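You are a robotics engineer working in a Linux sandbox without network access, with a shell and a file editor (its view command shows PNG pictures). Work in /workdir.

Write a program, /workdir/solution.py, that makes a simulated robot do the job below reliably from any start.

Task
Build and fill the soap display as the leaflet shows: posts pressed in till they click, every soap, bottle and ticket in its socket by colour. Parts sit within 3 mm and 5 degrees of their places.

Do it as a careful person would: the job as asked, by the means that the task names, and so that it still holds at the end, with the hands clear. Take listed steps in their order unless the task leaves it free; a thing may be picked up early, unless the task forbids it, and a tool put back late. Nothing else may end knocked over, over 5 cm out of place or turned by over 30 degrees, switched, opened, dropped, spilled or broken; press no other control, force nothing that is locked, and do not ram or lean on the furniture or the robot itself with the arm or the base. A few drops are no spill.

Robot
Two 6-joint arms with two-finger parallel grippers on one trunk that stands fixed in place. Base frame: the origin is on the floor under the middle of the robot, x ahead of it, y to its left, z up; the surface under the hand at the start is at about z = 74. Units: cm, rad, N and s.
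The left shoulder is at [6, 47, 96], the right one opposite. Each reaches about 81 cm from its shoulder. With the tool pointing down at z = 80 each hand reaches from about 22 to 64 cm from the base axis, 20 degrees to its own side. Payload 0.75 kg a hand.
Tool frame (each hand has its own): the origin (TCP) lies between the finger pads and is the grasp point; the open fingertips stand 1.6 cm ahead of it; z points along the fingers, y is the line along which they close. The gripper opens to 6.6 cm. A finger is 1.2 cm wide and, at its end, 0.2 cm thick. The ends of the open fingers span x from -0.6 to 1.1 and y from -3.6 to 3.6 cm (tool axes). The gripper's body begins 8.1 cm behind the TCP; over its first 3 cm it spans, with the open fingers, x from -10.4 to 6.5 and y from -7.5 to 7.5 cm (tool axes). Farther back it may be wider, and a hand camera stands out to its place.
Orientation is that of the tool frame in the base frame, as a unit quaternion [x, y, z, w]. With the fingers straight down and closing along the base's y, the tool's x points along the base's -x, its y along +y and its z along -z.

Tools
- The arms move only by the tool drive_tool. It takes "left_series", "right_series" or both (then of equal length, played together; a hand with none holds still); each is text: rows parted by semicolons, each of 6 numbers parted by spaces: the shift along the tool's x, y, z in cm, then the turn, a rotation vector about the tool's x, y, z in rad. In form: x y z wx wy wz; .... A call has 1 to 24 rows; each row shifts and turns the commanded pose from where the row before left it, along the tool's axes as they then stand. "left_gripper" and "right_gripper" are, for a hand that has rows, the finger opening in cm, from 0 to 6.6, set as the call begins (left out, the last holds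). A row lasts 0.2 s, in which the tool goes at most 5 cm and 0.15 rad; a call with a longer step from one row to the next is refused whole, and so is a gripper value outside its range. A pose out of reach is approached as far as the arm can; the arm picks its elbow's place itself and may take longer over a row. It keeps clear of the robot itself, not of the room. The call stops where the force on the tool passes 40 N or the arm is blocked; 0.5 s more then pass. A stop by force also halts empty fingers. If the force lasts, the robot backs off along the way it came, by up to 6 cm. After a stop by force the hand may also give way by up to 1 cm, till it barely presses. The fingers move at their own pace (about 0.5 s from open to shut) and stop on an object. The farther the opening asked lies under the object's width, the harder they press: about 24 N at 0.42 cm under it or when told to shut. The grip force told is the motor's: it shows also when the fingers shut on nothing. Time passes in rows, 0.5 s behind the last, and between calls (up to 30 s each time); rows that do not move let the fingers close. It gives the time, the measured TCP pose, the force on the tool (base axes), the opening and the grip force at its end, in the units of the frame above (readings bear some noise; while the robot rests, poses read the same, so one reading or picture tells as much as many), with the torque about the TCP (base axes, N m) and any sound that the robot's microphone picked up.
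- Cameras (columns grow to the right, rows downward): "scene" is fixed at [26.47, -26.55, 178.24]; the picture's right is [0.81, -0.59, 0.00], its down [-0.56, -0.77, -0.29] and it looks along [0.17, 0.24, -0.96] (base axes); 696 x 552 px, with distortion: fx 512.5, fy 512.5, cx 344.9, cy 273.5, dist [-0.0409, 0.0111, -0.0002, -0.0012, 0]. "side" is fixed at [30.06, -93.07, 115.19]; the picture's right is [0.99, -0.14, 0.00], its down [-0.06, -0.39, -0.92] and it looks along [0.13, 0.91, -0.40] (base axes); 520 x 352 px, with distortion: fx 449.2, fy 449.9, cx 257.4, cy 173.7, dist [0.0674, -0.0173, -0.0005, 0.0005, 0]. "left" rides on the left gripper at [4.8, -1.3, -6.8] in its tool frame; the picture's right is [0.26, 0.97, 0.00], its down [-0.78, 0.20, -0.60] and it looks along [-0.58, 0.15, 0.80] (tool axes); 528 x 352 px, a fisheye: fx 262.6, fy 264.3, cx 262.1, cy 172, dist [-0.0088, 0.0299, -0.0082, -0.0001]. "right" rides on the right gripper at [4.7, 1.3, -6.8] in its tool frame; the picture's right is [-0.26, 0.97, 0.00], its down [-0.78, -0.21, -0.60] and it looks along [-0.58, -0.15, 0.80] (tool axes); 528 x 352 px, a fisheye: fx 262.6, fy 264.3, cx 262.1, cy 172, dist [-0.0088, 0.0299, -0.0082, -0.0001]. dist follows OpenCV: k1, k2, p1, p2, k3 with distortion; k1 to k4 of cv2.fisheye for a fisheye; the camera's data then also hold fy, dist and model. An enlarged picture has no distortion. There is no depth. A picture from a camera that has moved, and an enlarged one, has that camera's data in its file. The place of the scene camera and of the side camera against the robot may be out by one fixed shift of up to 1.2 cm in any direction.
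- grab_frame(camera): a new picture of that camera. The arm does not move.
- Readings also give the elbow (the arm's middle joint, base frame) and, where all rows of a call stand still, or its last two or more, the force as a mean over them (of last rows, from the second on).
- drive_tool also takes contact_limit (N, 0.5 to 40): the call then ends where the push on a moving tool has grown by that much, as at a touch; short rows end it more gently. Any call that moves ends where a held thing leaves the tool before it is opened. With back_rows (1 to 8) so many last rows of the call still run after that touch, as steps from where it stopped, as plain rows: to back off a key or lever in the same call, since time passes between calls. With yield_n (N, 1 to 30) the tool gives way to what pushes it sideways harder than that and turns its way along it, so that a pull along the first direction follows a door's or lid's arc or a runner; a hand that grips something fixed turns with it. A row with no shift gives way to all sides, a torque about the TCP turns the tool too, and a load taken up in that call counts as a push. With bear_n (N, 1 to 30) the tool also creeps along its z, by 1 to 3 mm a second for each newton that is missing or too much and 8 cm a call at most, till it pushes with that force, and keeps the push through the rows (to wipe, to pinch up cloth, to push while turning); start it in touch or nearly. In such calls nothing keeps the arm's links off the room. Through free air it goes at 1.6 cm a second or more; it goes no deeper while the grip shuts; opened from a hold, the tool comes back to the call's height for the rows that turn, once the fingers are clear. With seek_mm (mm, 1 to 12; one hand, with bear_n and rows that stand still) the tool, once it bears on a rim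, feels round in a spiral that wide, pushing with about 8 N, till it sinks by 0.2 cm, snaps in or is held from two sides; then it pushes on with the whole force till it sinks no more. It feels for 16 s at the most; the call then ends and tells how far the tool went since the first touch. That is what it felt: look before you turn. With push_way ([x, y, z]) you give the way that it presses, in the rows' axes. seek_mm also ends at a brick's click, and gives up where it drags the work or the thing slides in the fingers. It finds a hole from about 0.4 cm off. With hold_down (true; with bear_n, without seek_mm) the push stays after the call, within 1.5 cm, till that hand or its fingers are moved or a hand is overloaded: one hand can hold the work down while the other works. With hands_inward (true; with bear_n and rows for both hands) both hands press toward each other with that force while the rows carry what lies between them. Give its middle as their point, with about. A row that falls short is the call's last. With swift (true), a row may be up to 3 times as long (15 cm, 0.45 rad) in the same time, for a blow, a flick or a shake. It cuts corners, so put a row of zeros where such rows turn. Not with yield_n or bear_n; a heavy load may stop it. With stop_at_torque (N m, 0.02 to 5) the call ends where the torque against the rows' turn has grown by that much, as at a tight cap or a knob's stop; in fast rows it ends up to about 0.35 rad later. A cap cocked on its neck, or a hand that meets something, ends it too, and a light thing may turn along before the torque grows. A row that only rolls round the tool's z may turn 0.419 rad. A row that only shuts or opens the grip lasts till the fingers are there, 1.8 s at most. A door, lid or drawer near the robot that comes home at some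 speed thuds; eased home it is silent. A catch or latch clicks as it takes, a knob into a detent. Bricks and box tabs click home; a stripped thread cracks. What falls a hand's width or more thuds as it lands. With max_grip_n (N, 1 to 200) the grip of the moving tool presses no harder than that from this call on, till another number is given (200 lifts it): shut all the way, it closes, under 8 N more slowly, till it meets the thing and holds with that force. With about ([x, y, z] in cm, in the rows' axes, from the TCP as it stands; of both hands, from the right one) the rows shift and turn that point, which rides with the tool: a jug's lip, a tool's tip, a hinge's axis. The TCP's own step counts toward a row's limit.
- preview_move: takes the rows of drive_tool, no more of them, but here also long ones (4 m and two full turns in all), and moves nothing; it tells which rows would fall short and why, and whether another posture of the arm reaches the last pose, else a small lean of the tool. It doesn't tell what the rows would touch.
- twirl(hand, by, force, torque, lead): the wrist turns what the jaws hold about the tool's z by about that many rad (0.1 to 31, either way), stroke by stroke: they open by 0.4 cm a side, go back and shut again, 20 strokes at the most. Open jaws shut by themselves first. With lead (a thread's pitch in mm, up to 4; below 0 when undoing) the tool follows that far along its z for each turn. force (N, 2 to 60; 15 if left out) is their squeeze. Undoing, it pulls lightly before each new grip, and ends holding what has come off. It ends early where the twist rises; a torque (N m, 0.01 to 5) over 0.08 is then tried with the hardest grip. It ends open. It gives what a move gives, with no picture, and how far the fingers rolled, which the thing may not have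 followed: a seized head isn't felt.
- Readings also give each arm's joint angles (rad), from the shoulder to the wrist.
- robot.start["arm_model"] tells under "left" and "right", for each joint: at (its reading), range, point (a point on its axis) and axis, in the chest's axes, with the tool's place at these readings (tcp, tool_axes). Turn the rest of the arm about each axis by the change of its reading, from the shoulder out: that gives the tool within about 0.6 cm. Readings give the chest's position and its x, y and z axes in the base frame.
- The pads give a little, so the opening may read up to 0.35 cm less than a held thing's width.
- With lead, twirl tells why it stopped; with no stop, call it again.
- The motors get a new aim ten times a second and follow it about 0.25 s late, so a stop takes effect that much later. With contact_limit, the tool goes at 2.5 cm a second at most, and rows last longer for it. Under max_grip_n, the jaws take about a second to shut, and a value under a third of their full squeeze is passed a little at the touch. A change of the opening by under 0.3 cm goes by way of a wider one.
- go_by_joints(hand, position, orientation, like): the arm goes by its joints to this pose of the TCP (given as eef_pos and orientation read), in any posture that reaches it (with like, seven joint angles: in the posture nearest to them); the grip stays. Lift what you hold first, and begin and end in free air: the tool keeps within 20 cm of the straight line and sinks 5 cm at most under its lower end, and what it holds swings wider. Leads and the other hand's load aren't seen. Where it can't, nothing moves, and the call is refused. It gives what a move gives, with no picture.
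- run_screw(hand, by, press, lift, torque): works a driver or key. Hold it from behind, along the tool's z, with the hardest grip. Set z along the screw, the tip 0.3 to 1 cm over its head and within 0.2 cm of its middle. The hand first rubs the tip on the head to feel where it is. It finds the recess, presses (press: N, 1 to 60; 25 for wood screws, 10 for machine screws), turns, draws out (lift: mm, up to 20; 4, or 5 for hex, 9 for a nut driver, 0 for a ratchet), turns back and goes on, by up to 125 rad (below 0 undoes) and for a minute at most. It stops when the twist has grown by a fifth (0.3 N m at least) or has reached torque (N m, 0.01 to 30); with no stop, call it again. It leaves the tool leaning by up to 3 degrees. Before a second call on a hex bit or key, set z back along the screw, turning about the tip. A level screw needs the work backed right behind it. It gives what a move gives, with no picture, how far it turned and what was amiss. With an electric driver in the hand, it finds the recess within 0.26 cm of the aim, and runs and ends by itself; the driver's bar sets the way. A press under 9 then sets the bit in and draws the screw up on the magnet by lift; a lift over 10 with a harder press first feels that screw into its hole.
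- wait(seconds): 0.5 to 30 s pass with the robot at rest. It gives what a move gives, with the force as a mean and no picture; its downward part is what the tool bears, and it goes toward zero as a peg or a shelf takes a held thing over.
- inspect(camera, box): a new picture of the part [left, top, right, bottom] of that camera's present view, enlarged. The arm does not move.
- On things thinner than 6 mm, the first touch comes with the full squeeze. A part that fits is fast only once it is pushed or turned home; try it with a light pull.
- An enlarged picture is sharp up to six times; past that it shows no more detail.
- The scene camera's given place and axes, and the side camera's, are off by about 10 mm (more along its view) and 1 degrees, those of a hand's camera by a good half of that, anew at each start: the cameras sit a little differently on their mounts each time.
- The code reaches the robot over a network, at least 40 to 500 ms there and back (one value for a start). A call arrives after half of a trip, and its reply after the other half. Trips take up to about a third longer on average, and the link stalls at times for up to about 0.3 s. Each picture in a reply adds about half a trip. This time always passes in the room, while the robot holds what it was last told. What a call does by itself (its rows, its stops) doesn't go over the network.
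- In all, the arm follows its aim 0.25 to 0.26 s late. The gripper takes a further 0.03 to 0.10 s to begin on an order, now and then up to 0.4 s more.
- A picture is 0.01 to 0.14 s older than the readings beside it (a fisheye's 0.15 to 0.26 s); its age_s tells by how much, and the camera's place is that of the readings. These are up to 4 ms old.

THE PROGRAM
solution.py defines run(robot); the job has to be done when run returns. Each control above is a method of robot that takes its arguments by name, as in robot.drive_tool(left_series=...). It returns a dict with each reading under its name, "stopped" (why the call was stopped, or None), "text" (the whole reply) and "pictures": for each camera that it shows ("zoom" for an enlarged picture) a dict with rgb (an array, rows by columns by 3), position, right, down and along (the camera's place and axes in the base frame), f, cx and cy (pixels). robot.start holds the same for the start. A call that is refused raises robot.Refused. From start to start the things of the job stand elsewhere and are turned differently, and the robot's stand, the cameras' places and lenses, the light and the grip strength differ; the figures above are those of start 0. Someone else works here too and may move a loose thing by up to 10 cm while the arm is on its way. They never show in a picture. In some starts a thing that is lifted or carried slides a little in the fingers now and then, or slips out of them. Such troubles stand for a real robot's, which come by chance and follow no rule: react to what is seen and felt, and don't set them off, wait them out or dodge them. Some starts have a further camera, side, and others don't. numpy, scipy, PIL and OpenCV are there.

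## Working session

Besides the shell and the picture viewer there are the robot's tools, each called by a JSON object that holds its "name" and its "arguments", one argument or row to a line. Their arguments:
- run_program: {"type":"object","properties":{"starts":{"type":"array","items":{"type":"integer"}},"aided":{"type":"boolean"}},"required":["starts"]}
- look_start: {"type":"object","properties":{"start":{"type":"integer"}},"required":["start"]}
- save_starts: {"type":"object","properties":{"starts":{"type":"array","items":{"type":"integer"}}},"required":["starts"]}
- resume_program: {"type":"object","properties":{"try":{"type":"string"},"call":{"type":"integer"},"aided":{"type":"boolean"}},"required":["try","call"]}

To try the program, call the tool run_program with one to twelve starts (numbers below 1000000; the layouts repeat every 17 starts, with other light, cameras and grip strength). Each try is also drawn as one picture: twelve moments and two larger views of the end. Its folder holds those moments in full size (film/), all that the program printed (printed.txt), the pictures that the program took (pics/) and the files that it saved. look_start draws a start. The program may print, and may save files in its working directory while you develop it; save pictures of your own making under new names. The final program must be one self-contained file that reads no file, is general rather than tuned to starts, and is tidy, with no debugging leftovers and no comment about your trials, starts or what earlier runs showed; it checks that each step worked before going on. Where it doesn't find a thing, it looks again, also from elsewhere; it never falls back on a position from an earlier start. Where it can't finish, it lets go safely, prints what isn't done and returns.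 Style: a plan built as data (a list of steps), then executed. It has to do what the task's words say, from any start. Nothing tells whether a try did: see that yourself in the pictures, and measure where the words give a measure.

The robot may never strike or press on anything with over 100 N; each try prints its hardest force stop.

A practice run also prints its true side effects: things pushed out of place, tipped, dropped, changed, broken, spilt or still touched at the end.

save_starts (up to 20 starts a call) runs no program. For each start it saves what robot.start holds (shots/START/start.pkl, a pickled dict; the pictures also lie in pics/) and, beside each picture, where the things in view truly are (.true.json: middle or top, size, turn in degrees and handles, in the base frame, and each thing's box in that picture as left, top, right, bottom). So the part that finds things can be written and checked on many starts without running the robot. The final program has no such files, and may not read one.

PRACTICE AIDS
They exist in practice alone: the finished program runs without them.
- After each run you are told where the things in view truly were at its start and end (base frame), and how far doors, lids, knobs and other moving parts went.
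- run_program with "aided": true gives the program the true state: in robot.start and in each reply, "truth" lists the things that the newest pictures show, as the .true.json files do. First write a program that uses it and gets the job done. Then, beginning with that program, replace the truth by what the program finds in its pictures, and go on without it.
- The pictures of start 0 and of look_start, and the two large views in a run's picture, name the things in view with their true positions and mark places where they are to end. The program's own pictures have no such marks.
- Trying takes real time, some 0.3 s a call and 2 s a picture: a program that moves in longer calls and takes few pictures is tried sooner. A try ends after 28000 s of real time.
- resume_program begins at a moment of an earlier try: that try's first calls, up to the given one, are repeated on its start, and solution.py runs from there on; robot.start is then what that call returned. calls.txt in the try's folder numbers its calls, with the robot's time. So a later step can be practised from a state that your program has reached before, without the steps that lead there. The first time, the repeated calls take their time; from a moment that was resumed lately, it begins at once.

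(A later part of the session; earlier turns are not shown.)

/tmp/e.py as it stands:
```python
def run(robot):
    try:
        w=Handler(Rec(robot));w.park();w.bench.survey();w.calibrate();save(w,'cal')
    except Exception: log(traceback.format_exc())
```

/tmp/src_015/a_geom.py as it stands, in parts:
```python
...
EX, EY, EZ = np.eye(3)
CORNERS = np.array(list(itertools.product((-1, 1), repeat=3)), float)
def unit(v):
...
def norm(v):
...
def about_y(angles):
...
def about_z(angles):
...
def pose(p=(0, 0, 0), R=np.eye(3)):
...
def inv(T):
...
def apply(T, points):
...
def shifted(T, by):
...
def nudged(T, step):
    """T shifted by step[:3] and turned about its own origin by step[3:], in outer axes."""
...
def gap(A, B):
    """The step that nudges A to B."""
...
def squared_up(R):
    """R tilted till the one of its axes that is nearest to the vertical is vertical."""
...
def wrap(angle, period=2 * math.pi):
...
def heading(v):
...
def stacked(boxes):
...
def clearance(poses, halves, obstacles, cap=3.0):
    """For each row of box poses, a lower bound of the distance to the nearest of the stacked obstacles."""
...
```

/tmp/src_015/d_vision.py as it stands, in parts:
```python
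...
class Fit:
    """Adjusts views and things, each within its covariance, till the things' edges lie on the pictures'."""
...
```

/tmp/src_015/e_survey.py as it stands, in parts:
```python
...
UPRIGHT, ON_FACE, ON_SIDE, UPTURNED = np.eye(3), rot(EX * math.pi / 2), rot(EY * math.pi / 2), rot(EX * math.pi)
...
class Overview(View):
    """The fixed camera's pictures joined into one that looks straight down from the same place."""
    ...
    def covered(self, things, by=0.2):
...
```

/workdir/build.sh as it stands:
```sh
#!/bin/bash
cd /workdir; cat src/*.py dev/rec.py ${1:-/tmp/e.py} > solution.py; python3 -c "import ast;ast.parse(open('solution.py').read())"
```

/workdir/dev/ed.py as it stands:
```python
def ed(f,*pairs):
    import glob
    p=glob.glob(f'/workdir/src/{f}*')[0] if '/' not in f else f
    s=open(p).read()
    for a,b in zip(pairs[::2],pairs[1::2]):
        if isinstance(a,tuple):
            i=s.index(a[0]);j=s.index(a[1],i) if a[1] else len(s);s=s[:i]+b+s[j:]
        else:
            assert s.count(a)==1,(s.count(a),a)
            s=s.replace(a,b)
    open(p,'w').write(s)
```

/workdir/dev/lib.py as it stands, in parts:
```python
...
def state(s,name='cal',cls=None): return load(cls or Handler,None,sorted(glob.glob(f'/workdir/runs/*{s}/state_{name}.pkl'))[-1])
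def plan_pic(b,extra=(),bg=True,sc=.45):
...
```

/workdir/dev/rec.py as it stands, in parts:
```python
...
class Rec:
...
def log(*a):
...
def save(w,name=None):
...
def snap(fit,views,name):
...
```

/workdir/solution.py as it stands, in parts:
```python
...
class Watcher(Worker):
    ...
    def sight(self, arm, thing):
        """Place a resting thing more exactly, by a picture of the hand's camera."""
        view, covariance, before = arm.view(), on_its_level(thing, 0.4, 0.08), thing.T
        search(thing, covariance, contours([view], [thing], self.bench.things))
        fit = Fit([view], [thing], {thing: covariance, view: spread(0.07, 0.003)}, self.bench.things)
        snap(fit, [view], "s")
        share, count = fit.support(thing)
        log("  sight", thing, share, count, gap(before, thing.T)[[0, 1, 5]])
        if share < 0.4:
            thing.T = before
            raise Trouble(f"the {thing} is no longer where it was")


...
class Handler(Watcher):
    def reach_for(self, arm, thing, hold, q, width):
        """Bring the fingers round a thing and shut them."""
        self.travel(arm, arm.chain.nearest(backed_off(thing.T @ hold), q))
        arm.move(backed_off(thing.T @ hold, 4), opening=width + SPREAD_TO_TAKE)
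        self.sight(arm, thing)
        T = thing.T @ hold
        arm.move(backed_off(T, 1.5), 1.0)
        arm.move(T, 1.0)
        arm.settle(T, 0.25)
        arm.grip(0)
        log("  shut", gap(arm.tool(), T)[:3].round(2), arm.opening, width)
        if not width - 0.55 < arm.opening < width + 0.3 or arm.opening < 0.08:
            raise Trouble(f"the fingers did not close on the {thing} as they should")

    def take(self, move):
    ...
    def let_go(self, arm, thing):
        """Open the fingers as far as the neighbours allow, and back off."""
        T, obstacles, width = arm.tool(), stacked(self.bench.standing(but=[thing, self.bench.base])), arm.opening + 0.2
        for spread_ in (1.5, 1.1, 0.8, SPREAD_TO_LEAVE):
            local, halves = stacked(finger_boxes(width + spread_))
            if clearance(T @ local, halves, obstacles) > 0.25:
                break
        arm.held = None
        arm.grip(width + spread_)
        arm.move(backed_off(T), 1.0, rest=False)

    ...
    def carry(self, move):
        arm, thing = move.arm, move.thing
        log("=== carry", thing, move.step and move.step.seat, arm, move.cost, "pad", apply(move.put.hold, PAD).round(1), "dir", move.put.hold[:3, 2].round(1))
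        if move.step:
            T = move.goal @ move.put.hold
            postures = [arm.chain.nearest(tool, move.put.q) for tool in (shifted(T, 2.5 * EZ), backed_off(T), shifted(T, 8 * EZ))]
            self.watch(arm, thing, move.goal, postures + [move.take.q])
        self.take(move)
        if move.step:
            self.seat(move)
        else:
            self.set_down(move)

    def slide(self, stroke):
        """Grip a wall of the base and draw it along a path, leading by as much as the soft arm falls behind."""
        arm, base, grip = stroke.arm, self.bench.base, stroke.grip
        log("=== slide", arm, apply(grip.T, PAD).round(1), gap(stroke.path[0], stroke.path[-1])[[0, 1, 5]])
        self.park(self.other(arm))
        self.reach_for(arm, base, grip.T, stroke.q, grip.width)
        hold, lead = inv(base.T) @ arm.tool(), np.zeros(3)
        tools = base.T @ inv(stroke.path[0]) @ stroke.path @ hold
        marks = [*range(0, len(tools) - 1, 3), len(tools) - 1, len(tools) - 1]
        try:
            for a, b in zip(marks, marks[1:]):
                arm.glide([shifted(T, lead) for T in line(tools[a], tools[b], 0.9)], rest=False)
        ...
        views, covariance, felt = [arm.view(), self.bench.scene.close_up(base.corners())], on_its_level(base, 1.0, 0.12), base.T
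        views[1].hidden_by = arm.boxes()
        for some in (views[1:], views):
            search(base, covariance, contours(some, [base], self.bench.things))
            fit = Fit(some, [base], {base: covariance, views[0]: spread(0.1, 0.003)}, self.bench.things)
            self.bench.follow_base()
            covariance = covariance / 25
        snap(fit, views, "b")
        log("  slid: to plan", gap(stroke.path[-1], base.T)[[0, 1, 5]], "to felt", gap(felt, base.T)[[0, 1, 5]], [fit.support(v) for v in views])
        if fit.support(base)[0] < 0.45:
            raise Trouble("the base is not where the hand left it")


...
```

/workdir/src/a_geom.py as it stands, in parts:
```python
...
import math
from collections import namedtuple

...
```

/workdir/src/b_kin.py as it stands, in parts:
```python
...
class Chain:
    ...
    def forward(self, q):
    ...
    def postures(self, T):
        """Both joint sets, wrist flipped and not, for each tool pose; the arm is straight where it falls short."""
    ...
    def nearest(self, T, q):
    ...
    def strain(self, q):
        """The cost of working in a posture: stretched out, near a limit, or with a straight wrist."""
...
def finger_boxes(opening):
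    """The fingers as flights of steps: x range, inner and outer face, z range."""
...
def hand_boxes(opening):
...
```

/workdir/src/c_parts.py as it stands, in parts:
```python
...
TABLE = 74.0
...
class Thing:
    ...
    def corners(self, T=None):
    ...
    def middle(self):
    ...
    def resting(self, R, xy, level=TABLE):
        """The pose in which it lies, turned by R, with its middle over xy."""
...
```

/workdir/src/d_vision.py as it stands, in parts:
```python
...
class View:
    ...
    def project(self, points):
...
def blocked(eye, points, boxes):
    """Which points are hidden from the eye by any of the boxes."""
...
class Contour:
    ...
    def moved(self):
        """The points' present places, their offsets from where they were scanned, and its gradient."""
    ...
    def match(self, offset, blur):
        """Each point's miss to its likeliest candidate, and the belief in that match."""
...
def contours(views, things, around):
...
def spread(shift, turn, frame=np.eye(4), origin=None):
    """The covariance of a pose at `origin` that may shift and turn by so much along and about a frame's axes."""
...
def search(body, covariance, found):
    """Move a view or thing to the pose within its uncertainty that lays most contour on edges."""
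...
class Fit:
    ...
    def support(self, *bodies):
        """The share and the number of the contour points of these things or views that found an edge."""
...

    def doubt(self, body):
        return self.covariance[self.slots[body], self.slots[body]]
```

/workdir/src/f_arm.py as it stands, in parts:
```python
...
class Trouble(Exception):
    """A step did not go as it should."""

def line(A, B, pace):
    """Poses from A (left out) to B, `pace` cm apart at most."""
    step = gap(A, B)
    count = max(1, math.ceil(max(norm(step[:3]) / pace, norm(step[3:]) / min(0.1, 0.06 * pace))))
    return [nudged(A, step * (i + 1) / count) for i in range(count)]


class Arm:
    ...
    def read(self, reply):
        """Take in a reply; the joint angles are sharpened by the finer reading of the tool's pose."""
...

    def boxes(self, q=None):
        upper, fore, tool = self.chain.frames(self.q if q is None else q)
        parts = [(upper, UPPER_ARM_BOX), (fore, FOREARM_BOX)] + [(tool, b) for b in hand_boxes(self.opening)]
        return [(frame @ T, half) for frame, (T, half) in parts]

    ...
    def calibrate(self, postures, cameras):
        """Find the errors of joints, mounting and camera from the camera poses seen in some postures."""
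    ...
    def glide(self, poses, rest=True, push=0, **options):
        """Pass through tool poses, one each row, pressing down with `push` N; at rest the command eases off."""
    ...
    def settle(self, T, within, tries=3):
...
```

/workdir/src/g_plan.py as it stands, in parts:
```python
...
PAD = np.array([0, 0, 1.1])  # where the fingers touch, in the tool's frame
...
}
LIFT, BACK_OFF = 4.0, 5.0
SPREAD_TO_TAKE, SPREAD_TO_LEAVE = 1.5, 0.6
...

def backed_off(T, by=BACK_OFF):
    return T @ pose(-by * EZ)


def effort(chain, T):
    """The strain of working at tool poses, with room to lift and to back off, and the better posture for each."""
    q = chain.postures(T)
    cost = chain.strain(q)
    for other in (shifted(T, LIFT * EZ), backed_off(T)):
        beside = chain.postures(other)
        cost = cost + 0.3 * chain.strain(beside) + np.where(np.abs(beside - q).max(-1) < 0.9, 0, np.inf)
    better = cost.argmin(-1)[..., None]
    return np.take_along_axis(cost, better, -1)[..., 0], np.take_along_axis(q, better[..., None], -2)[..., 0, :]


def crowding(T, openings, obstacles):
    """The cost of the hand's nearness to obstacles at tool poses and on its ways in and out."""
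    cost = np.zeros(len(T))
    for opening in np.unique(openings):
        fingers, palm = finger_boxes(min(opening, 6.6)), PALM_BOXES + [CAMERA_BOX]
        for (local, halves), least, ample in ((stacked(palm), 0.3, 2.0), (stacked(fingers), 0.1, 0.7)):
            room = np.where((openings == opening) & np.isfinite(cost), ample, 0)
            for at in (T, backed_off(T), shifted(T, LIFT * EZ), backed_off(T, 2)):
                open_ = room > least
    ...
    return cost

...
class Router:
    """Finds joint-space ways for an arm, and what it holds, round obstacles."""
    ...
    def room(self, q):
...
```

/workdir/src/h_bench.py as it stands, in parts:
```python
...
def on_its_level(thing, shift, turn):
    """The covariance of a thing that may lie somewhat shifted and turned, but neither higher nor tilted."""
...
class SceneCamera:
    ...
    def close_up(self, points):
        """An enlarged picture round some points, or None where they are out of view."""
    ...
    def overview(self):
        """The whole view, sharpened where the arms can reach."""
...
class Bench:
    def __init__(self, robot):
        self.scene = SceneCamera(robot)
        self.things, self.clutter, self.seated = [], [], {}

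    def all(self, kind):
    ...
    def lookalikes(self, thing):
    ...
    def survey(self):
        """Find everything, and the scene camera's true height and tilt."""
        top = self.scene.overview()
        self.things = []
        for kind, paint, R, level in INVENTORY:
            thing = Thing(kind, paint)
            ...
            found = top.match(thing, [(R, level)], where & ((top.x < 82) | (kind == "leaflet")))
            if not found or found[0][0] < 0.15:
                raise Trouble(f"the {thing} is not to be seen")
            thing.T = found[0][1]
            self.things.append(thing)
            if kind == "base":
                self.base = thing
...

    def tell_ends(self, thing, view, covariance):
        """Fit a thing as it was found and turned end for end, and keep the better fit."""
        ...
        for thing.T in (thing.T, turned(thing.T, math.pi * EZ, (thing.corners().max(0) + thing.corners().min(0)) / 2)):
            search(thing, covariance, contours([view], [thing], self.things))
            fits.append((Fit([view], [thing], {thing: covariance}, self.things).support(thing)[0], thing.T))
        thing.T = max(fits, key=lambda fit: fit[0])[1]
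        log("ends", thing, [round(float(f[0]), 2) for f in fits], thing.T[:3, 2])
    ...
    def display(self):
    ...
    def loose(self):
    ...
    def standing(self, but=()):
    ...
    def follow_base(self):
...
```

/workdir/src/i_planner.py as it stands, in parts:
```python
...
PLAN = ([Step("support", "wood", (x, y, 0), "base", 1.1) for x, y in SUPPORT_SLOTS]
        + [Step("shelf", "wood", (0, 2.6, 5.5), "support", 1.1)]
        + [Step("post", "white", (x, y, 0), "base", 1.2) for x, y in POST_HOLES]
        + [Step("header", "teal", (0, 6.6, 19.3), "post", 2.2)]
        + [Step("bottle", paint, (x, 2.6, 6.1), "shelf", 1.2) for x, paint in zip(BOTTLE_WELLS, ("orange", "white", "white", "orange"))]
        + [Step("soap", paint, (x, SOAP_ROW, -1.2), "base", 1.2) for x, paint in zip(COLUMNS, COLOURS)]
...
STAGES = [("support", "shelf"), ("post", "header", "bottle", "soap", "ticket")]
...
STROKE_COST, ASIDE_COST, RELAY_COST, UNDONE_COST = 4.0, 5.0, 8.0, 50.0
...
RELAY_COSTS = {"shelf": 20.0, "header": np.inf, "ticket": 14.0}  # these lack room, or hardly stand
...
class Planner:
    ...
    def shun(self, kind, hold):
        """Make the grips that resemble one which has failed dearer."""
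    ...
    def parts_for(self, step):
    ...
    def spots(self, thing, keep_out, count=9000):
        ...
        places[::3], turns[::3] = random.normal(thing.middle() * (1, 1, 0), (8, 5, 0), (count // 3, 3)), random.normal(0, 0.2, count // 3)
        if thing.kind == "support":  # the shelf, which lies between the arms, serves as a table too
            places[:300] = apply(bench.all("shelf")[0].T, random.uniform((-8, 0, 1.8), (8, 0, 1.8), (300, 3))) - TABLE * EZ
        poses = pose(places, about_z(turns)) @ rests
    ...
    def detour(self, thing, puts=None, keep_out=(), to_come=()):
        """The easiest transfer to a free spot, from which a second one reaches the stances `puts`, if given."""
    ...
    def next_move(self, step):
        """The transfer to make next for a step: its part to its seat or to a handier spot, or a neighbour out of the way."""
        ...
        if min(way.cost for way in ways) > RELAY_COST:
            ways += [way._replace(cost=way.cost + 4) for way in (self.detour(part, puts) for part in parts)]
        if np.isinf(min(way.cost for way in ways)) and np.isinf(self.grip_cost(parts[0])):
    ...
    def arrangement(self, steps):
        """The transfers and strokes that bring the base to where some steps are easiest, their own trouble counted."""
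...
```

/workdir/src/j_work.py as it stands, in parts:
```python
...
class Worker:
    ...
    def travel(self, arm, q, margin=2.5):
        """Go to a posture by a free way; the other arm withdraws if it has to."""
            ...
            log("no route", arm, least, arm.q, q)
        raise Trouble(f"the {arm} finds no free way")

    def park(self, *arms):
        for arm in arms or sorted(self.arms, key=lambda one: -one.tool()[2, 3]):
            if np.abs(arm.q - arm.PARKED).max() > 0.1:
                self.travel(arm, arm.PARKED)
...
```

```bash
cd /workdir && cat > src/k_watch.py <<'EOF'


# ---------------------------------------------------------------- watching the work

Sighting = namedtuple("Sighting", "T seat share")  # where a part and its seat are; how much of its contour was found

# the ways in which a part can come to rest
RESTS = {"soap": [UPRIGHT, ON_FACE, ON_SIDE], "bottle": [UPRIGHT, ON_FACE], "ticket": [UPRIGHT, ON_FACE],
         "support": [ON_SIDE, ON_FACE], "post": [ON_FACE, ON_SIDE], "shelf": [UPRIGHT, ON_FACE, UPTURNED],
         "header": [UPRIGHT, ON_FACE]}


def sits(sighting, step, slack=1.0):
    """Whether a part was seen in its seat; only the header is not centred by its sockets."""
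    off = gap(np.eye(4), inv(sighting.seat) @ sighting.T)
    along = 0.14 if step.kind == "header" else 0.4
    return bool(np.all(np.abs(off[:5]) < slack * np.array([along, 0.4, 0.33, 0.1, 0.1])))


class Watcher(Worker):
    def look(self, arm, marks, screens, keep_off, liking):
        """Bring a hand's camera to a free place from which it sees some points; `liking` rates its lines of sight."""
        random, tries, target = self.planner.random, 8000, marks.mean(0)
        R = (about_z(random.uniform(0, 7, tries)) @ about_y(math.pi - random.uniform(0.2, 1.55, tries))
             @ about_z(random.uniform(0, 7, tries)))
        T = pose(target - random.uniform(22, 58, (tries, 1)) * R[..., 2], R) @ inv(arm.mount)
        q = arm.chain.postures(T[T[:, 2, 3] > TABLE + 12]).reshape(-1, 6)
        q = np.vstack([arm.q, q[arm.chain.strain(q) < 2.5][:2000]])
        q = q[Router(arm, stacked(self.bench.obstacles() + keep_off), 5.0).room(q) > 5.0][:500]
        cameras, way = arm.chain.forward(q) @ arm.mount, np.linalg.norm((q - arm.q) * Router.SWEEP, axis=1)
        eyes, sights = cameras[:, :3, 3], unit(target - cameras[:, :3, 3])
        hidden = blocked(np.repeat(eyes, len(marks), 0), np.tile(marks, (len(q), 1)), screens).reshape(-1, len(marks)).mean(1)
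        merit = (liking(sights) - 2 * hidden - np.linalg.norm(target - eyes, axis=1) / 70 - way / 1000 - 0.2 * (way > 0)
                 - 9 * (np.sum(sights * cameras[:, :3, 2], 1) < 0.98))
        for best in np.argsort(-merit)[:3]:
            with contextlib.suppress(NoWay):
                if way[best] > 0:
                    self.travel(arm, q[best], 4.0)
                    log("  look", arm, len(q), "hidden", hidden[best], "dist", norm(target - eyes[best]), sights[best].round(1))
                break
        if arm.opening < 6.3:
            arm.grip(6.6)

    def watch(self, arm, thing, T, postures):
        """Bring an arm's camera to see a part's lower end at T, across the view of the other hand in its first posture."""
        other, random = self.other(arm), self.planner.random
        edges = thing.shape.edges[:, :3]
        marks = apply(T, random.choice(edges[edges[:, 2] < 2.5], 30)) + random.uniform(1.3, 2.6, (30, 1)) * EZ
        tool = other.chain.forward(postures[0])
        its_sight = unit(marks.mean(0) - (tool @ other.mount)[:3, 3])
        self.look(arm, marks, self.bench.standing(but=[thing]) + other.boxes(postures[0]),
                  [b for q in (other.q, *postures) for b in other.boxes(q)] + thing.boxes(T),
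                  lambda sights: 0.3 * np.abs(sights @ tool[:3, 1]) - (sights @ its_sight) ** 2 - (sights[:, 2] + 0.55) ** 2)

    def views_of(self, thing, near=None):
        """Pictures of a thing by the hand that is near it, by hands that look at it, and from above if the arms allow."""
        scene, views = self.bench.scene, []
        points = np.vstack([thing.corners(), thing.T[:3, 3] + CORNERS * (5, 5, 2)])
        for arm in sorted(self.arms, key=lambda one: one is not near):
            camera = arm.tool() @ arm.mount
            if arm is near or unit(thing.T[:3, 3] - camera[:3, 3]) @ camera[:3, 2] > 0.9:
                views.append(arm.view(None if arm is near else points))
                views[-1].hidden_by += self.other(arm).boxes()
        screens = [b for arm in self.arms for b in arm.boxes()]
        if np.mean(blocked(scene.whole.T[:3, 3], thing.corners(), screens)) < 0.5:
            for view in filter(None, [scene.close_up(points)]):
                view.hidden_by = screens
                views.append(view)
        return views

    def examine(self, thing):
        """Pictures of a resting thing by both hands, each from where it sees best."""
        for arm in self.arms:
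            self.watch(arm, thing, thing.T, [self.other(arm).q])
        return self.views_of(thing)

    def measure(self, views, thing, covariance, step):
        """Locate a part together with the display, and with that the seat that a step has for it."""
        bench = self.bench
        owners = [part for part in bench.seated if part.kind == step.into]
        free = {view: spread(0.08, 0.002) for view in views}
        free[bench.base] = on_its_level(bench.base, 0.3, 0.02)
        priors = {body: body.T for body in free}
        search(bench.base, free[bench.base], contours(views, [part for part in bench.display() if part is not thing], bench.things))
        bench.follow_base()
        for part in owners:
            free[part] = spread([0.08, 0.08, 0.04], [0.012, 0.012 * (part.kind != "shelf") + 0.002, 0.01], part.T)
        free[thing] = covariance
        for part in (*owners, thing):
            priors[part] = part.T
            search(part, free[part], contours(views, [part], bench.things))
        fit = Fit(views, [thing, bench.base, *owners], free, bench.things, priors)
        snap(fit, views, "m")
        log("  measure", [np.round(fit.support(thing, v), 2) for v in views], "base", [fit.support(bench.base, v)[1] for v in views],
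            gap(priors[bench.base], bench.base.T)[[0, 1, 5]], "sd", np.sqrt(np.diag(fit.doubt(thing)))[:3].round(2))
        seat = bench.base.T @ pose(step.seat)
        if owners:
            rims = [np.r_[bench.seated[part][:2, 3] if len(owners) > 1 else step.seat[:2], step.seat[2] + step.depth] for part in owners]
            nominal = apply(bench.base.T, rims)
            seen = np.array([apply(part.T @ inv(bench.seated[part]), rim) for part, rim in zip(owners, rims)])
            turn = wrap(heading(seen[-1] - seen[0]) - heading(nominal[-1] - nominal[0]))
            log("  owners", (seen - nominal).round(2).tolist(), [np.round(fit.support(p), 2) for p in owners])
            seat = nudged(seat, np.r_[(seen - nominal).mean(0), 0, 0, turn])
        sighting = Sighting(thing.T, seat, fit.best_share(thing))
        bench.follow_base()
        return sighting

    def check_seated(self, views, thing, step):
        """Whether pictures show a part in its seat."""
        sighting = self.measure(views, thing, spread(0.2, 0.03, thing.T), step)
        log("  verify", thing, gap(np.eye(4), inv(sighting.seat) @ sighting.T).round(2), sighting.share)
        return sighting.share > 0.45 and sits(sighting, step, 1.5)

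    def sight(self, arm, thing):
        """Place a resting thing more exactly, by a picture of the hand's camera."""
        before = thing.T
        share = self.bench.locate([arm.view()], thing, on_its_level(thing, 0.4, 0.08))
        log("  sight", thing, share, gap(before, thing.T)[[0, 1, 5]])
        if share < 0.4:
            thing.T = before
            raise Trouble(f"the {thing} is no longer where it was")

    def take_stock(self, suspects=()):
        """With the arms out of the way, check where everything is, and find again what has moved."""
        bench = self.bench
        self.park()
        top = bench.scene.overview()
        bench.locate_display([top], 1.0, 0.1)
        for thing in bench.loose():
            before = thing.T
            share = 0 if thing in suspects else bench.locate([top], thing, on_its_level(thing, 0.3, 0.05))
            if share < 0.55:
                log("  stock: lost", thing, share)
                thing.T = before
                bench.lose(thing)
        for thing, step in bench.done():
            share = bench.locate([top], thing, spread(0.1, 0.01, thing.T))
            bench.follow_base()
            log("  stock: seated", thing, share)
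            if thing.kind != "post" and (share < 0.55 or thing in suspects) and not self.check_seated(self.examine(thing), thing, step):
                bench.lose(thing)
        for thing in list(bench.missing):
            if not any(self.find(thing, view) for view in itertools.chain([top], self.other_overviews(thing))):
                print(f"The {thing} is nowhere to be seen.")

    def other_overviews(self, thing):
        """The table as the hands see it: first round a thing's last known place, then on either side."""
        for place in (thing.middle(), (42, 25), (42, -25)):
            for arm in self.arms:
                other, marks = self.other(arm), (*place[:2], TABLE + 3) + CORNERS * (6, 6, 0)
                self.park(other)
                self.look(arm, marks, self.bench.standing(), other.boxes(), lambda sights: -2 * sights[:, 2])
                yield Overview([arm.view()])

    def find(self, thing, top):
        """Seek a missing part in an overview, and settle how it lies by closer looks."""
        bench, last = self.bench, thing.T
        for guesses in bench.guesses(top, thing):
            thing.T = guesses[0]
            bench.things.append(thing)
            try:
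                views, fits = self.examine(thing), []
                for thing.T in guesses:
                    for tilt in (0.01, 0.15):
                        share = bench.locate(views, thing, spread([0.5, 0.5, 3 * tilt], [tilt, tilt, 0.1], pose(thing.middle()), thing.T[:3, 3]))
                        fits.append((share - 0.4 * tilt - 0.01 * norm(gap(last, thing.T)[3:]), thing.T))
            finally:
                bench.things.remove(thing)
            merit, thing.T = max(fits, key=lambda fit: fit[0])
            log("  find", thing, np.round([f[0] for f in fits], 2), thing.middle().round(1), thing.T[:3, 2].round(2))
            if merit > 0.5:
                bench.missing.remove(thing)
                bench.things.append(thing)
                return True
        thing.T = last
        return False
EOF
cat > src/l_handle.py <<'EOF'


# ---------------------------------------------------------------- taking, seating and sliding

HOLDER_DEPTHS = {"header": 1.6, "ticket": 1.0}


class Handler(Watcher):
    def reach_for(self, arm, thing, hold, q, width):
        """Bring the fingers round a thing and shut them."""
        self.travel(arm, arm.chain.nearest(stand_off(thing.T @ hold), q))
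        arm.move(stand_off(thing.T @ hold, 3), opening=width + SPREAD_TO_TAKE)
        self.sight(arm, thing)
        T = thing.T @ hold
        try:
            arm.glide(line(arm.tool(), stand_off(T, 0), 1.0) + [stand_off(T, 0)] + line(stand_off(T, 0), T, 0.6))
            arm.settle(T, 0.25)
            if norm(gap(arm.tool(), T)[:3]) > 0.45:
                raise Trouble(f"the fingers do not get round the {thing}")
            arm.grip(0)
            log("  shut", gap(arm.tool(), T)[:3].round(2), arm.opening, width)
            if not max(width - 0.55, 0.1) < arm.opening < width + 0.3:
                raise Trouble(f"the fingers did not close on the {thing} as they should")
        except Trouble:
            self.let_go(arm, thing)
            raise

    def let_go(self, arm, thing):
        """Open the fingers as far as the neighbours allow, and back off."""
        T, obstacles, width = arm.tool(), stacked(self.bench.standing(but=[thing, self.bench.base])), arm.opening + 0.2
        for spread_ in (1.5, 1.1, 0.8, SPREAD_TO_LEAVE):
            local, halves = stacked(finger_boxes(width + spread_))
            if clearance(T @ local, halves, obstacles) > 0.25:
                break
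        arm.held = None
        arm.grip(width + spread_)
        arm.glide(line(T, stand_off(T, 0), 0.6) + line(stand_off(T, 0), stand_off(T), 1.0), rest=False)

    def gauge(self, move):
        """Find how the part lies in the hand, and where it is to go."""
        arm, thing, bench = move.arm, move.thing, self.bench
        views, was = self.views_of(thing, arm), arm.in_hand
        thing.T = arm.tool() @ was
        covariance = spread([0.45, 0.15, 0.45], [0.025, 0.1, 0.025], arm.tool() @ pose(PAD), thing.T[:3, 3])
        if move.step:
            sighting = self.measure(views, thing, covariance, move.step)
        else:
            share = bench.locate(views, thing, covariance)
            sighting = Sighting(thing.T, move.goal, share)
        if sighting.share > 0.3:
            arm.in_hand = inv(arm.tool()) @ sighting.T
        thing.T = arm.tool() @ arm.in_hand
        log("  gauge", sighting.share, "pad", apply(inv(arm.in_hand), PAD).round(2), "turn", gap(was, arm.in_hand)[3:].round(2),
            "off", gap(np.eye(4), inv(sighting.seat) @ thing.T).round(2), arm.opening)
        return sighting

    def hover(self, arm, T, bias):
        """Lower the part to a pose till the readings put it well in line; give the bias that its commands need."""
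        for again in range(5):
            arm.glide([nudged(shifted(T, height * EZ), bias) @ inv(arm.in_hand) for height in (0.7, 0.7, 0.35, 0)], rest=False)
            off = gap(T, arm.held.T)
            log("   hover", off.round(2), arm.force.round(0))
            if norm(off[:2]) + abs(off[5]) * arm.held.shape.blocks[0][1][0] < 0.1 + 0.02 * again:
                break
            bias = np.clip(bias - 0.7 * off, -0.4, 0.4)
        return bias

    def sink(self, arm, seat, depth, bias):
        """Lower the part by short steps till it rests, pushing harder once it is in its socket; give its height."""
        push, off, trace = 0, gap(seat, arm.held.T), []
        for _ in range(int(off[2] / 0.2) + 12):
            aim, before = np.r_[0.5 * off[:2], off[2] - 0.45, 0, 0, 0], off[2]
            arm.glide([nudged(seat, aim + bias) @ inv(arm.in_hand)], rest=False, push=push)
            off = gap(seat, arm.held.T)
            trace.append("%.2f %.2f %.2f %.0f|" % (*off[:3], arm.force[2]))
            inside = off[2] < depth - 0.25
            limit = 16 if inside and depth and arm.held.kind == "post" else 8 if inside and off[2] > 0.25 else 4 * (off[2] > 0.25)
            push += 4 * (before - off[2] < 0.12)
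            if push > limit or off[2] < -1.2 or "snap" in arm.sounds:
                break
        log("   sink", *trace, arm.sounds)
        arm.glide([arm.tool()], rest=False)
        return off[2]

    def place(self, move):
        """Carry the held part over its goal and lower it, trying round about till it is felt and seen to be home."""
        arm, thing, step = move.arm, move.thing, move.step
        depth = step.depth if step else HOLDER_DEPTHS.get(thing.kind, 0)
        seat, bias = move.goal, np.zeros(6)
        arm.move(shifted(arm.tool(), LIFT * EZ), 1.0)
        self.travel(arm, arm.chain.nearest(shifted(seat, (depth + 3) * EZ) @ inv(arm.in_hand), move.put.q))
        if step:
            self.bring_observer(move)
        for attempt in range(16 if step else 4):
            arm.move(shifted(seat, (depth + 1.4) * EZ) @ inv(arm.in_hand), 1.0, rest=False)
            seat = self.gauge(move).seat
            local, halves = stacked(hand_boxes(arm.opening))
            if step and clearance(seat @ inv(arm.in_hand) @ local, halves, stacked(self.bench.obstacles(but=[thing]))) < -0.4:
                raise Trouble(f"the {thing} has shifted too far in the fingers")
            aim = shifted(seat, 0.06 * math.sqrt(max(attempt - 1, 0)) * about_z(2.4 * attempt)[:, 0])
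            bias = self.hover(arm, shifted(aim, (depth + 0.3) * EZ), bias) if depth else bias
            height = self.sink(arm, aim, depth, bias)
            if "snap" in arm.sounds or height < 0.6 and not step:
                return
            if height < 0.4 and thing.kind != "post":
                sighting = self.gauge(move)
                if sighting.share > 0.3 and sits(sighting, step):
                    return
        raise Trouble(f"the {thing} does not go home")

    def put_back(self, move):
        """Return the held part to where it was taken; failing that, lower it till it rests where it is."""
        arm = move.arm
        try:
            self.place(move)
        except Trouble:
            if arm.held:
                self.sink(arm, move.thing.resting(move.thing.T[:3, :3], move.thing.middle()), 0, np.zeros(6))

    def bring_observer(self, move, *postures):
        arm, T = move.arm, move.goal @ move.put.hold
        at_work = [arm.chain.nearest(tool, move.put.q) for tool in (shifted(T, 2.5 * EZ), T, stand_off(T), shifted(T, 7 * EZ))]
        self.watch(self.other(arm), move.thing, move.goal, at_work + list(postures))

    def carry(self, move):
        arm, thing, step = move.arm, move.thing, move.step
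        log("=== carry", thing, step and step.seat, arm, move.cost, "pad", apply(move.put.hold, PAD).round(1), "dir", move.put.hold[:3, 2].round(1))
        if step:
            self.bring_observer(move, move.take.q)
        self.reach_for(arm, thing, move.take.hold, move.take.q, move.width)
        back = move._replace(goal=thing.T @ move.take.hold @ inv(move.put.hold), put=move.take, step=None)
        arm.held, arm.in_hand, arm.held_width = thing, inv(move.put.hold), arm.opening
        try:
            self.place(move)
        except Trouble as trouble:
            log("  while placing:", trouble)
            if "snap" not in arm.sounds:
                if arm.held:
                    self.put_back(back)
                raise
        finally:
            self.let_go(arm, thing)
        if step:
            self.bench.seated[thing] = pose(step.seat)
            self.bench.follow_base()
            if not self.check_seated(self.views_of(thing, arm), thing, step):
                raise Trouble(f"the {thing} does not seem to sit right")
        else:
            thing.T = thing.resting(squared_up(thing.T[:3, :3]), thing.middle(), thing.corners(move.goal)[:, 2].min())
            self.sight(arm, thing)

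    def slide(self, stroke):
        """Grip a wall of the base and draw it along a path, leading by as much as the soft arm falls behind."""
        arm, base, grip = stroke.arm, self.bench.base, stroke.grip
        log("=== slide", arm, apply(grip.T, PAD).round(1), gap(stroke.path[0], stroke.path[-1])[[0, 1, 5]])
        self.park(self.other(arm))
        self.reach_for(arm, base, grip.T, stroke.q, grip.width)
        hold, lead = inv(base.T) @ arm.tool(), np.zeros(3)
        tools = base.T @ inv(stroke.path[0]) @ stroke.path @ hold
        marks = [*range(0, len(tools) - 1, 3), len(tools) - 1, len(tools) - 1]
        try:
            for a, b in zip(marks, marks[1:]):
                arm.glide([shifted(T, lead) for T in line(tools[a], tools[b], 0.9)], rest=False)
                behind = gap(arm.tool() @ pose(PAD), tools[b] @ pose(PAD))
                log("   behind", behind.round(2), arm.force.round(0), arm.opening)
                lead += 0.7 * behind[:3]
                if norm(lead) > 5 or arm.opening < grip.width - 0.8:
                    break
            arm.glide([arm.tool()])
        finally:
            R = about_z(heading((arm.tool() @ inv(hold))[:3, 0]))
            base.T = pose(np.r_[(apply(arm.tool(), PAD) - R @ apply(hold, PAD))[:2], base.T[2, 3]], R)
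            self.bench.follow_base()
            self.let_go(arm, base)
        views, felt = [arm.view(), self.bench.scene.close_up(base.corners())], base.T
        views[1].hidden_by = arm.boxes()
        self.bench.locate_display(views[1:], 1.0, 0.12)
        share = self.bench.locate_display(views, 0.2, 0.025)
        log("  slid: to plan", gap(stroke.path[-1], base.T)[[0, 1, 5]], "to felt", gap(felt, base.T)[[0, 1, 5]], share)
        if share < 0.45:
            raise Trouble("the base is not where the hand left it")
EOF
cat > src/m_job.py <<'EOF'


# ---------------------------------------------------------------- the job

MOST_SETBACKS, MOST_ACTIONS, MOST_STROKES = 6, 40, 12  # for each step


class Job(Handler):
    def __init__(self, robot):
        super().__init__(robot)
        self.setbacks, self.actions, self.strokes = Counter(), Counter(), Counter()
        self.arranged_for = None

    def prepare(self):
        for last in (False, False, True):
            try:
                self.park()
                self.bench.survey()
                return self.calibrate()
            except Trouble as trouble:
                if last:
                    raise
                print(f"Looking again, as {trouble}.")

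    def undone(self):
        done = [step for _, step in self.bench.done()]
        return [step for step in PLAN if step not in done]

    def agenda(self):
        """The steps left, without those that lack their part or their socket or have failed too often."""
        undone, agenda = self.undone(), []
        for step in undone:
            spare = len(self.planner.parts_for(step)) - sum(other[:2] == step[:2] for other in agenda)
            if spare > 0 and self.setbacks[step] < MOST_SETBACKS and self.actions[step] < MOST_ACTIONS and \
                    all(other in agenda for other in undone if other.kind == step.into):
                agenda.append(step)
        return agenda

    def next_actions(self, agenda):
        """What to do next toward the first step: its next transfer, or whatever leads up to the base's next stroke."""
        step = agenda[0]
        stage, = [kinds for kinds in STAGES if step.kind in kinds]
        move = self.planner.next_move(step)
        if (stage != self.arranged_for or np.isinf(move.cost)) and self.strokes[step] < MOST_STROKES:
            actions = self.planner.arrangement([other for other in agenda if other.kind in stage])
            strokes = [i for i, action in enumerate(actions) if isinstance(action, Stroke)]
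            self.strokes[step] += bool(strokes)
            self.arranged_for = None if strokes else stage
            if actions:
                return actions[:strokes[0] + 1] if strokes else actions
        if np.isinf(move.cost):
            raise Trouble(f"there is no way to bring the {move.thing} to its seat")
        return [move]

    def advance(self, agenda):
        """Work toward the first step of the agenda; after any trouble, take stock."""
        step, action = agenda[0], None
        try:
            for action in self.next_actions(agenda):
                self.actions[step] += 1
                for arm in self.arms:
                    arm.sounds = ""
                (self.slide if isinstance(action, Stroke) else self.carry)(action)
                if any("thud" in arm.sounds for arm in self.arms):
                    raise Trouble("something was heard to fall")
        except Trouble as trouble:
            print(f"Taking stock, as {trouble}.")
            self.setbacks[step] += 1
            suspects = [action.thing] if isinstance(action, Transfer) else []
            if suspects:
                self.planner.shun(action.thing.kind, action.put.hold)
            elif action:
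                self.planner.shun("base", action.grip.T)
            save(self, "trouble%d" % REC.n)
            self.recover(suspects)
        save(self)

    def recover(self, suspects=()):
        for last in (False, False, True):
            try:
                return self.take_stock(suspects)
            except Trouble as trouble:
                if last:
                    raise
                print(f"Backing off, as {trouble}.")
                self.raise_hands()

    def raise_hands(self):
        for arm in self.arms:
            with contextlib.suppress(Trouble):
                if arm.tool()[2, 3] < TABLE + 30 and not arm.parked():
                    arm.move(shifted(stand_off(arm.tool()), 2 * EZ))

    def build(self):
        """Carry out the plan, then check the whole display and mend what is amiss."""
        if self.bench.missing:
            self.recover()
        for _ in range(4):
            if not self.agenda():
                break
            while self.agenda():
                self.advance(self.agenda())
            self.recover(self.bench.all("header"))

    def withdraw(self):
        for _ in range(3):
            with contextlib.suppress(Trouble):
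                return self.park()
            self.raise_hands()
EOF
cat > /tmp/p.py <<'EOF'
exec(open('/workdir/dev/ed.py').read())
ed('a_','from collections import namedtuple','from collections import Counter, namedtuple')
ed('f_','''def line(A, B, pace):''','''class NoWay(Trouble):
    """An arm cannot get to where it should."""


def line(A, B, pace):''',
'''    def boxes(self, q=None):
        upper''','''    def parked(self):
        return np.abs(self.q - self.PARKED).max() < 0.1

    def boxes(self, q=None):
        upper''')
ed('j_','raise Trouble(f"the {arm} finds no free way")','raise NoWay(f"the {arm} finds no free way")',
'if np.abs(arm.q - arm.PARKED).max() > 0.1:','if not arm.parked():')
ed('g_','LIFT, BACK_OFF = 4.0, 5.0','LIFT = 4.0',
'''def backed_off(T, by=BACK_OFF):
    return T @ pose(-by * EZ)
''','''def backed_off(T, by):
    return T @ pose(-by * EZ)


def stand_off(T, by=4.5):
    """A tool pose on the way to or from a grip: the last stretch is vertical, the one before runs along the fingers."""
    return shifted(backed_off(T, by), 1.2 * EZ)
''','for other in (shifted(T, LIFT * EZ), backed_off(T)):','for other in (shifted(T, LIFT * EZ), stand_off(T)):',
'for at in (T, backed_off(T), shifted(T, LIFT * EZ), backed_off(T, 2)):','for at in (T, stand_off(T), shifted(T, LIFT * EZ), stand_off(T, 1.5)):')
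ed('d_','''    def doubt(self, body):''','''    def best_share(self, thing):
        """The share of a thing's contour that found an edge in the view which bears it out best."""
        return max([np.sum(c.belief > 0.4) / (len(c.belief) + 4) for c in self.contours if c.thing is thing], default=0)

    def doubt(self, body):''')
ed('i_','''            ways += [way._replace(cost=way.cost + 4) for way in (self.detour(part, puts) for part in parts)]''',
'''            extra = RELAY_COSTS.get(step.kind, RELAY_COST) - 4
            ways += [way._replace(cost=way.cost + extra) for way in (self.detour(part, puts) for part in parts)]''',
'''        if thing.kind == "support":  # the shelf, which lies between the arms, serves as a table too
            places[:300] = apply(bench.all("shelf")[0].T, random''','''        for shelf in bench.all("shelf") * (thing.kind == "support"):  # lying between the arms, it serves as a table too
            places[:300] = apply(shelf.T, random''')
ed('h_','self.things, self.clutter, self.seated = [], [], {}','self.things, self.missing, self.clutter, self.seated = [], [], [], {}',
'''        self.things = []
''','''        self.things, self.missing = [], []
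''',
'''            if not found or found[0][0] < 0.15:
                raise Trouble(f"the {thing} is not to be seen")
            thing.T = found[0][1]
            self.things.append(thing)
''','''            if found and found[0][0] > 0.15:
                thing.T = found[0][1]
                self.things.append(thing)
            elif kind in ("leaflet", "base", "header", "rack"):
                raise Trouble(f"the {thing} is not to be seen")
            else:
                thing.T = self.base.T
                self.missing.append(thing)
''',
('''            search(thing, covariance, contours([view], [thing], self.things))
''','''        thing.T = max(fits'''),'''            fits.append((self.locate([view], thing, covariance), thing.T))
''',
'''    def tell_ends(self''','''    def locate(self, views, thing, covariance):
        """Adjust a thing to some pictures; give the share of its contour that they bear out."""
        priors = {body: body.T for body in (thing, *views)}
        free = {view: spread(0.08, 0.002) for view in views if len(views) > 1}
        search(thing, covariance, contours(views, [thing], self.things))
        fit = Fit(views, [thing], {thing: covariance, **free}, self.things, priors)
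        if not isinstance(views[0], Overview): snap(fit, views, "s")
        for view in views:
            view.T = priors[view]
        return fit.support(thing)[0]

    def locate_display(self, views, shift, turn):
        search(self.base, on_its_level(self.base, shift, turn), contours(views, self.display(), self.things))
        self.follow_base()
        share = self.locate(views, self.base, on_its_level(self.base, 0.2, 0.02))
        self.follow_base()
        return share

    def guesses(self, top, thing):
        """For each place where an overview may show a missing part, the poses in which it could lie there."""
        last, levels = thing.T, {TABLE} | {round(part.corners()[:, 2].max(), 1) for part in (self.base, *self.all("shelf"))}
        where = top.seen & ~top.covered(self.lookalikes(thing)) & (np.hypot(top.x - 40, top.y / 1.5) < 42)
        found = top.match(thing, list(itertools.product(RESTS[thing.kind], levels)), where, 40)
        poses = [T for score, T in found if score > 0.2] + [last] + [self.base.T @ pose(step.seat) for step in PLAN
                                                                    if (step.kind, step.paint) == (thing.kind, thing.paint)]
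        local, halves = stacked(thing.boxes(np.eye(4)))
        poses = [T for T in poses if -1.5 < clearance(T @ local, halves, stacked(self.obstacles())) < 0.6]
        for _ in range(3):
            if poses:
                places = top.project([apply(T, thing.shape.blocks[0][0]) for T in poses])
                here = np.linalg.norm(places - places[0], axis=1) < 4 * top.SCALE
                yield list(itertools.compress(poses, here))
                poses = list(itertools.compress(poses, ~here))

    def lose(self, thing):
        self.things.remove(thing)
        self.seated.pop(thing, None)
        self.missing.append(thing)

    def done(self):
        """The seated parts, each with its step."""
        return [(thing, step) for step in PLAN for thing, T in self.seated.items() if np.allclose(T[:3, 3], step.seat)]

    def tell_ends(self''')
EOF
python3 /tmp/p.py && cat > dev/full.py <<'EOF'
def print(*a): log('PRINT',*a)
def run(robot):
    try:
        w=Job(Rec(robot));w.prepare();save(w,'cal');w.build()
    except Exception: log(traceback.format_exc())
    try:
        w.withdraw();log('DONE; undone:',[(s.paint,s.kind) for s in w.undone()])
    except Exception: log(traceback.format_exc())
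EOF
./build.sh dev/full.py; time dev/pt -r
```

```text
170 (49,-8,-86) 
   r>(45,-8,-86) [15s] su:r5 Rr su:r4 sh:r2 
   aside-po(28,-41,83) aside-po(27,-44,83) r>(40,-22,-96) r>(46,-13,-117) r>(40,-5,-165) l>(39,-1,180) [29s] po:r2 po:r1 he:r0 bo:l0 bo:l1 bo:l1 bo:l1 so:l2 so:l2 so:l2 so:l5 so:l2 ti:l2 ti:l1 ti:l0 ti:l0 ti:l0
171 (52,-10,-95) 
   r>(49,-12,-91) [9s] su:r5 su:r2 sh:r2 
   l>(45,-8,-83) aside-po(32,-42,83) l>(51,-15,-94) r>(42,-5,-167) [39s] po:r1 po:r0 he:r3 bo:l1 bo:l1 bo:l1 bo:l0 Rl so:l1 so:l2 Rl so:l2 so:l2 Rl so:l2 ti:l1 ti:l1 ti:l1 ti:l1 ti:l1
172 (53,2,-96) 
   l>(45,1,-92) [19s] Rr su:l3 Rr su:r1 sh:r3 
   l>(42,2,-95) [62s] Rr po:l0 po:linf he:r2 bo:l0 bo:l0 bo:l1 bo:l2 so:l0 so:l2 so:l2 so:l3 so:l4 ti:l1 ti:l1 ti:l1 ti:l1 ti:l4
173 (54,-6,-90) 
   r>(50,-7,-100) [18s] su:r7 su:r2 sh:r2 
   aside-so(54,34,160) r>(55,-6,-104) r>(42,1,-170) [25s] po:r1 po:r0 he:r0 bo:l0 bo:l1 bo:l1 bo:l1 so:l1 so:l2 so:l2 so:l2 so:l6 ti:l1 ti:l1 ti:l0 ti:l0 ti:l1
174 (47,2,-89) 
   [8s] Rr su:l4 su:r5 sh:r4 
   r>(41,-1,-109) [45s] Rr po:l3 po:r2 he:r1 bo:l0 bo:l0 bo:l1 bo:l5 so:l0 so:l2 so:l2 Rl so:r2 so:r2 ti:l0 ti:l1 ti:l1 ti:l1 Rl ti:r1
179 (49,4,99) 
   [8s] Rr su:r1 Rr su:l3 sh:l1 
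   aside-po(30,-33,75) l>(44,0,117) l>(39,-13,178) r>(36,-5,-175) l>(40,8,174) [36s] po:r0 po:r0 he:r2 bo:l0 bo:l0 bo:l0 bo:l2 so:l3 so:l2 so:l2 so:l2 so:l2 ti:l1 ti:l1 ti:l0 ti:l0 ti:l1
177 (45,8,-93) 
   l>(40,7,-91) [17s] Rr su:l3 su:r2 sh:l1 
   aside-po(30,-35,98) r>(38,7,-99) [23s] Rr po:l1 po:r1 he:r4 bo:l0 bo:l0 bo:l0 bo:l1 so:l1 so:l2 so:l2 so:l3 so:l2 ti:l1 ti:l1 ti:l1 ti:l0 ti:l1
181 (57,-2,-89) 
   aside-so(29,-35,86) aside-sh(32,-2,94) r>(47,-2,-91) [12s] Rr su:l3 su:r1 sh:r3 
   r>(40,-2,-117) r>(44,-2,-118) [32s] Rr po:l1 po:r0 he:r3 bo:l0 bo:l0 bo:l2 bo:l3 Rr so:l0 so:l2 so:l4 so:l3 so:l4 ti:l1 ti:l1 ti:l1 ti:l2 ti:l4
182 (49,5,91) 
   [5s] su:r2 Rr su:l1 sh:l1 
   aside-po(31,-32,89) l>(41,-5,139) l>(42,4,151) l>(43,-7,-168) [30s] po:r0 po:r0 he:r0 bo:l1 bo:l1 bo:l1 bo:l1 Rl so:l1 so:l2 so:l2 so:l2 so:l2 ti:l2 ti:l2 ti:l1 ti:l1 ti:l1
183 (55,1,86) 
   l>(51,3,102) [7s] su:r4 Rr su:l3 sh:l2 
   aside-po(54,-36,-99) l>(46,-8,147) l>(50,-0,121) l>(45,2,141) l>(45,-4,164) l>(46,5,163) l>(43,1,-178) [52s] po:r1 po:r0 he:r3 bo:l1 bo:l0 bo:l1 bo:l1 Rl so:l1 so:l2 so:l3 so:l2 so:l2 ti:l2 ti:l1 ti:l1 ti:l0 ti:l0
185 (57,-8,-81) 
   aside-sh(35,-8,-91) r>(51,-9,-101) [10s] su:r5 su:r2 sh:r2 
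   r>(44,-9,-125) aside-po(33,-41,80) r>(51,-14,-124) r>(46,-5,-166) [35s] po:r5 po:r0 he:r3 bo:l1 bo:l1 bo:l1 bo:l3 so:l4 so:l2 so:l3 Rl so:l2 so:l2 ti:l2 ti:l1 ti:l1 ti:l1 ti:l1
186 (44,-6,-93) 
   [6s] su:r3 Rr su:r3 sh:r1 
   aside-so(46,35,159) aside-po(27,-37,86) r>(36,-12,-115) r>(35,1,-173) [27s] po:r0 po:r0 he:r0 bo:l0 bo:l1 bo:l1 bo:l3 so:l0 so:l2 so:l2 so:l2 so:l2 ti:l1 ti:l1 ti:l0 ti:l1 ti:l2
real	5m31.295s
user	9m46.020s
sys	0m8.331s
```

```bash
cd /workdir && export OMP_NUM_THREADS=1; (python3 dev/plan_test.py 172 -v -r > /tmp/o1 2>&1 &) ; cat > /tmp/t.py <<'EOF'
exec(open('/workdir/dev/lib.py').read())
w=state('014_start172');cv2.imwrite('v/a.png',plan_pic(w.bench,sc=.8))
for t in w.bench.things: print(t,t.middle().round(0))
print(w.bench.near_edge,w.bench.left_edge)
EOF
python3 /tmp/t.py; sleep 100; cat /tmp/o1
```

```text
white leaflet [76.  9. 88.]
wood base [53.  2. 75.]
wood shelf [30.  2. 75.]
teal header [ 58. -29.  78.]
wood support [ 35. -34.  75.]
wood support [ 52. -32.  75.]
pink soap [60. 36. 77.]
yellow soap [40. 29. 77.]
green soap [56. 26. 77.]
blue soap [35. 32. 77.]
purple soap [42. 36. 77.]
orange bottle [29. 42. 77.]
orange bottle [52. 33. 77.]
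white bottle [50. 41. 77.]
white bottle [29. 36. 77.]
white post [ 39. -16.  75.]
white post [ 39. -22.  75.]
dark rack [41. 22. 75.]
pink ticket [37. 22. 76.]
yellow ticket [49. 22. 76.]
green ticket [41. 22. 76.]
blue ticket [33. 22. 76.]
purple ticket [45. 22. 76.]
dark stand [ 58. -29.  75.]
26.870378314133067 43.43153930779948
  rehearsed [45.334  0.981] -91.7 ['l'] 16.5 25.5
  rehearsed [52.702  2.375] -95.6 [] 17.0 26.8
  rehearsed [50.216  2.16 ] -83.7 ['l'] 19.2 32.8
  rehearsed [45.473  1.309] -90.7 [] 11.9 18.8
  rehearsed [34.397  3.274] -93.9 ['l'] 30.9 168.2
  rehearsed [38.076  2.55 ] -92.8 ['l'] 33.5 169.5
  stuck white post 0
  rehearsed [42.025  2.784] -93.5 ['l'] 36.6 60.9
  stuck white post 0
  stuck white post 0
  stuck white post 0
  rehearsed [47.966  1.445] -100.9 ['l'] 38.7 33.8
  rehearsed [36.513  2.18 ] -97.2 ['r'] 30.1 134.4
  rehearsed [40.261  2.065] -98.0 [white post, 'r'] 31.6 39.8
  rehearsed [39.967  2.   ] -98.7 [] 24.4 30.2
172 (53,2,-96) 
   l>(45,1,-92) [18s] Rr su:l2 Rr su:r1 sh:l2 
   l>(48,1,-101) aside-po(52,-39,-127) r>(40,2,-98) [51s] Rr po:l0 po:r0 he:r1 bo:l0 bo:l0 bo:l1 bo:l5 so:l0 so:l2 so:l2 so:l3 so:l4 ti:l1 ti:l1 ti:l1 ti:l1 ti:l3
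```

View /workdir/v/a.png

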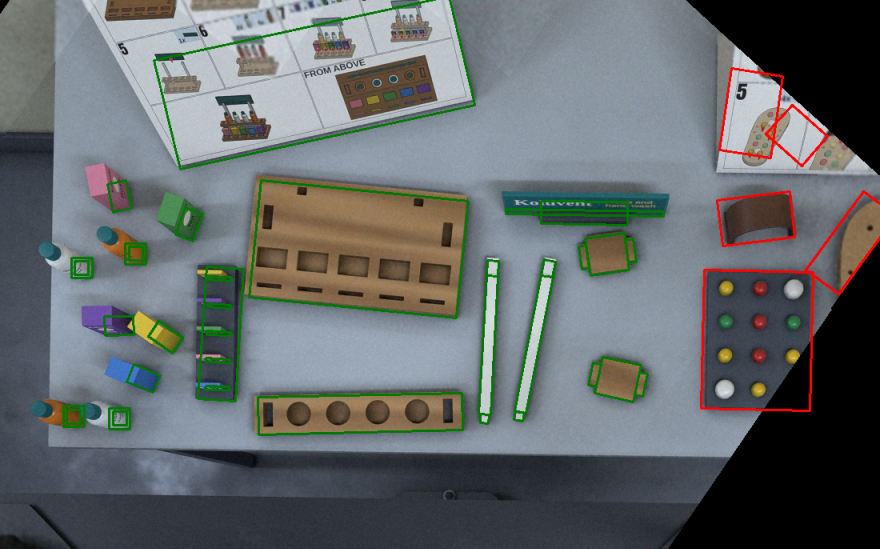

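```bash
cd /workdir && ./build.sh dev/full.py && python3 -m pyflakes solution.py 2>&1 | head -20
```

```text
python3.13: No module named pyflakes
```

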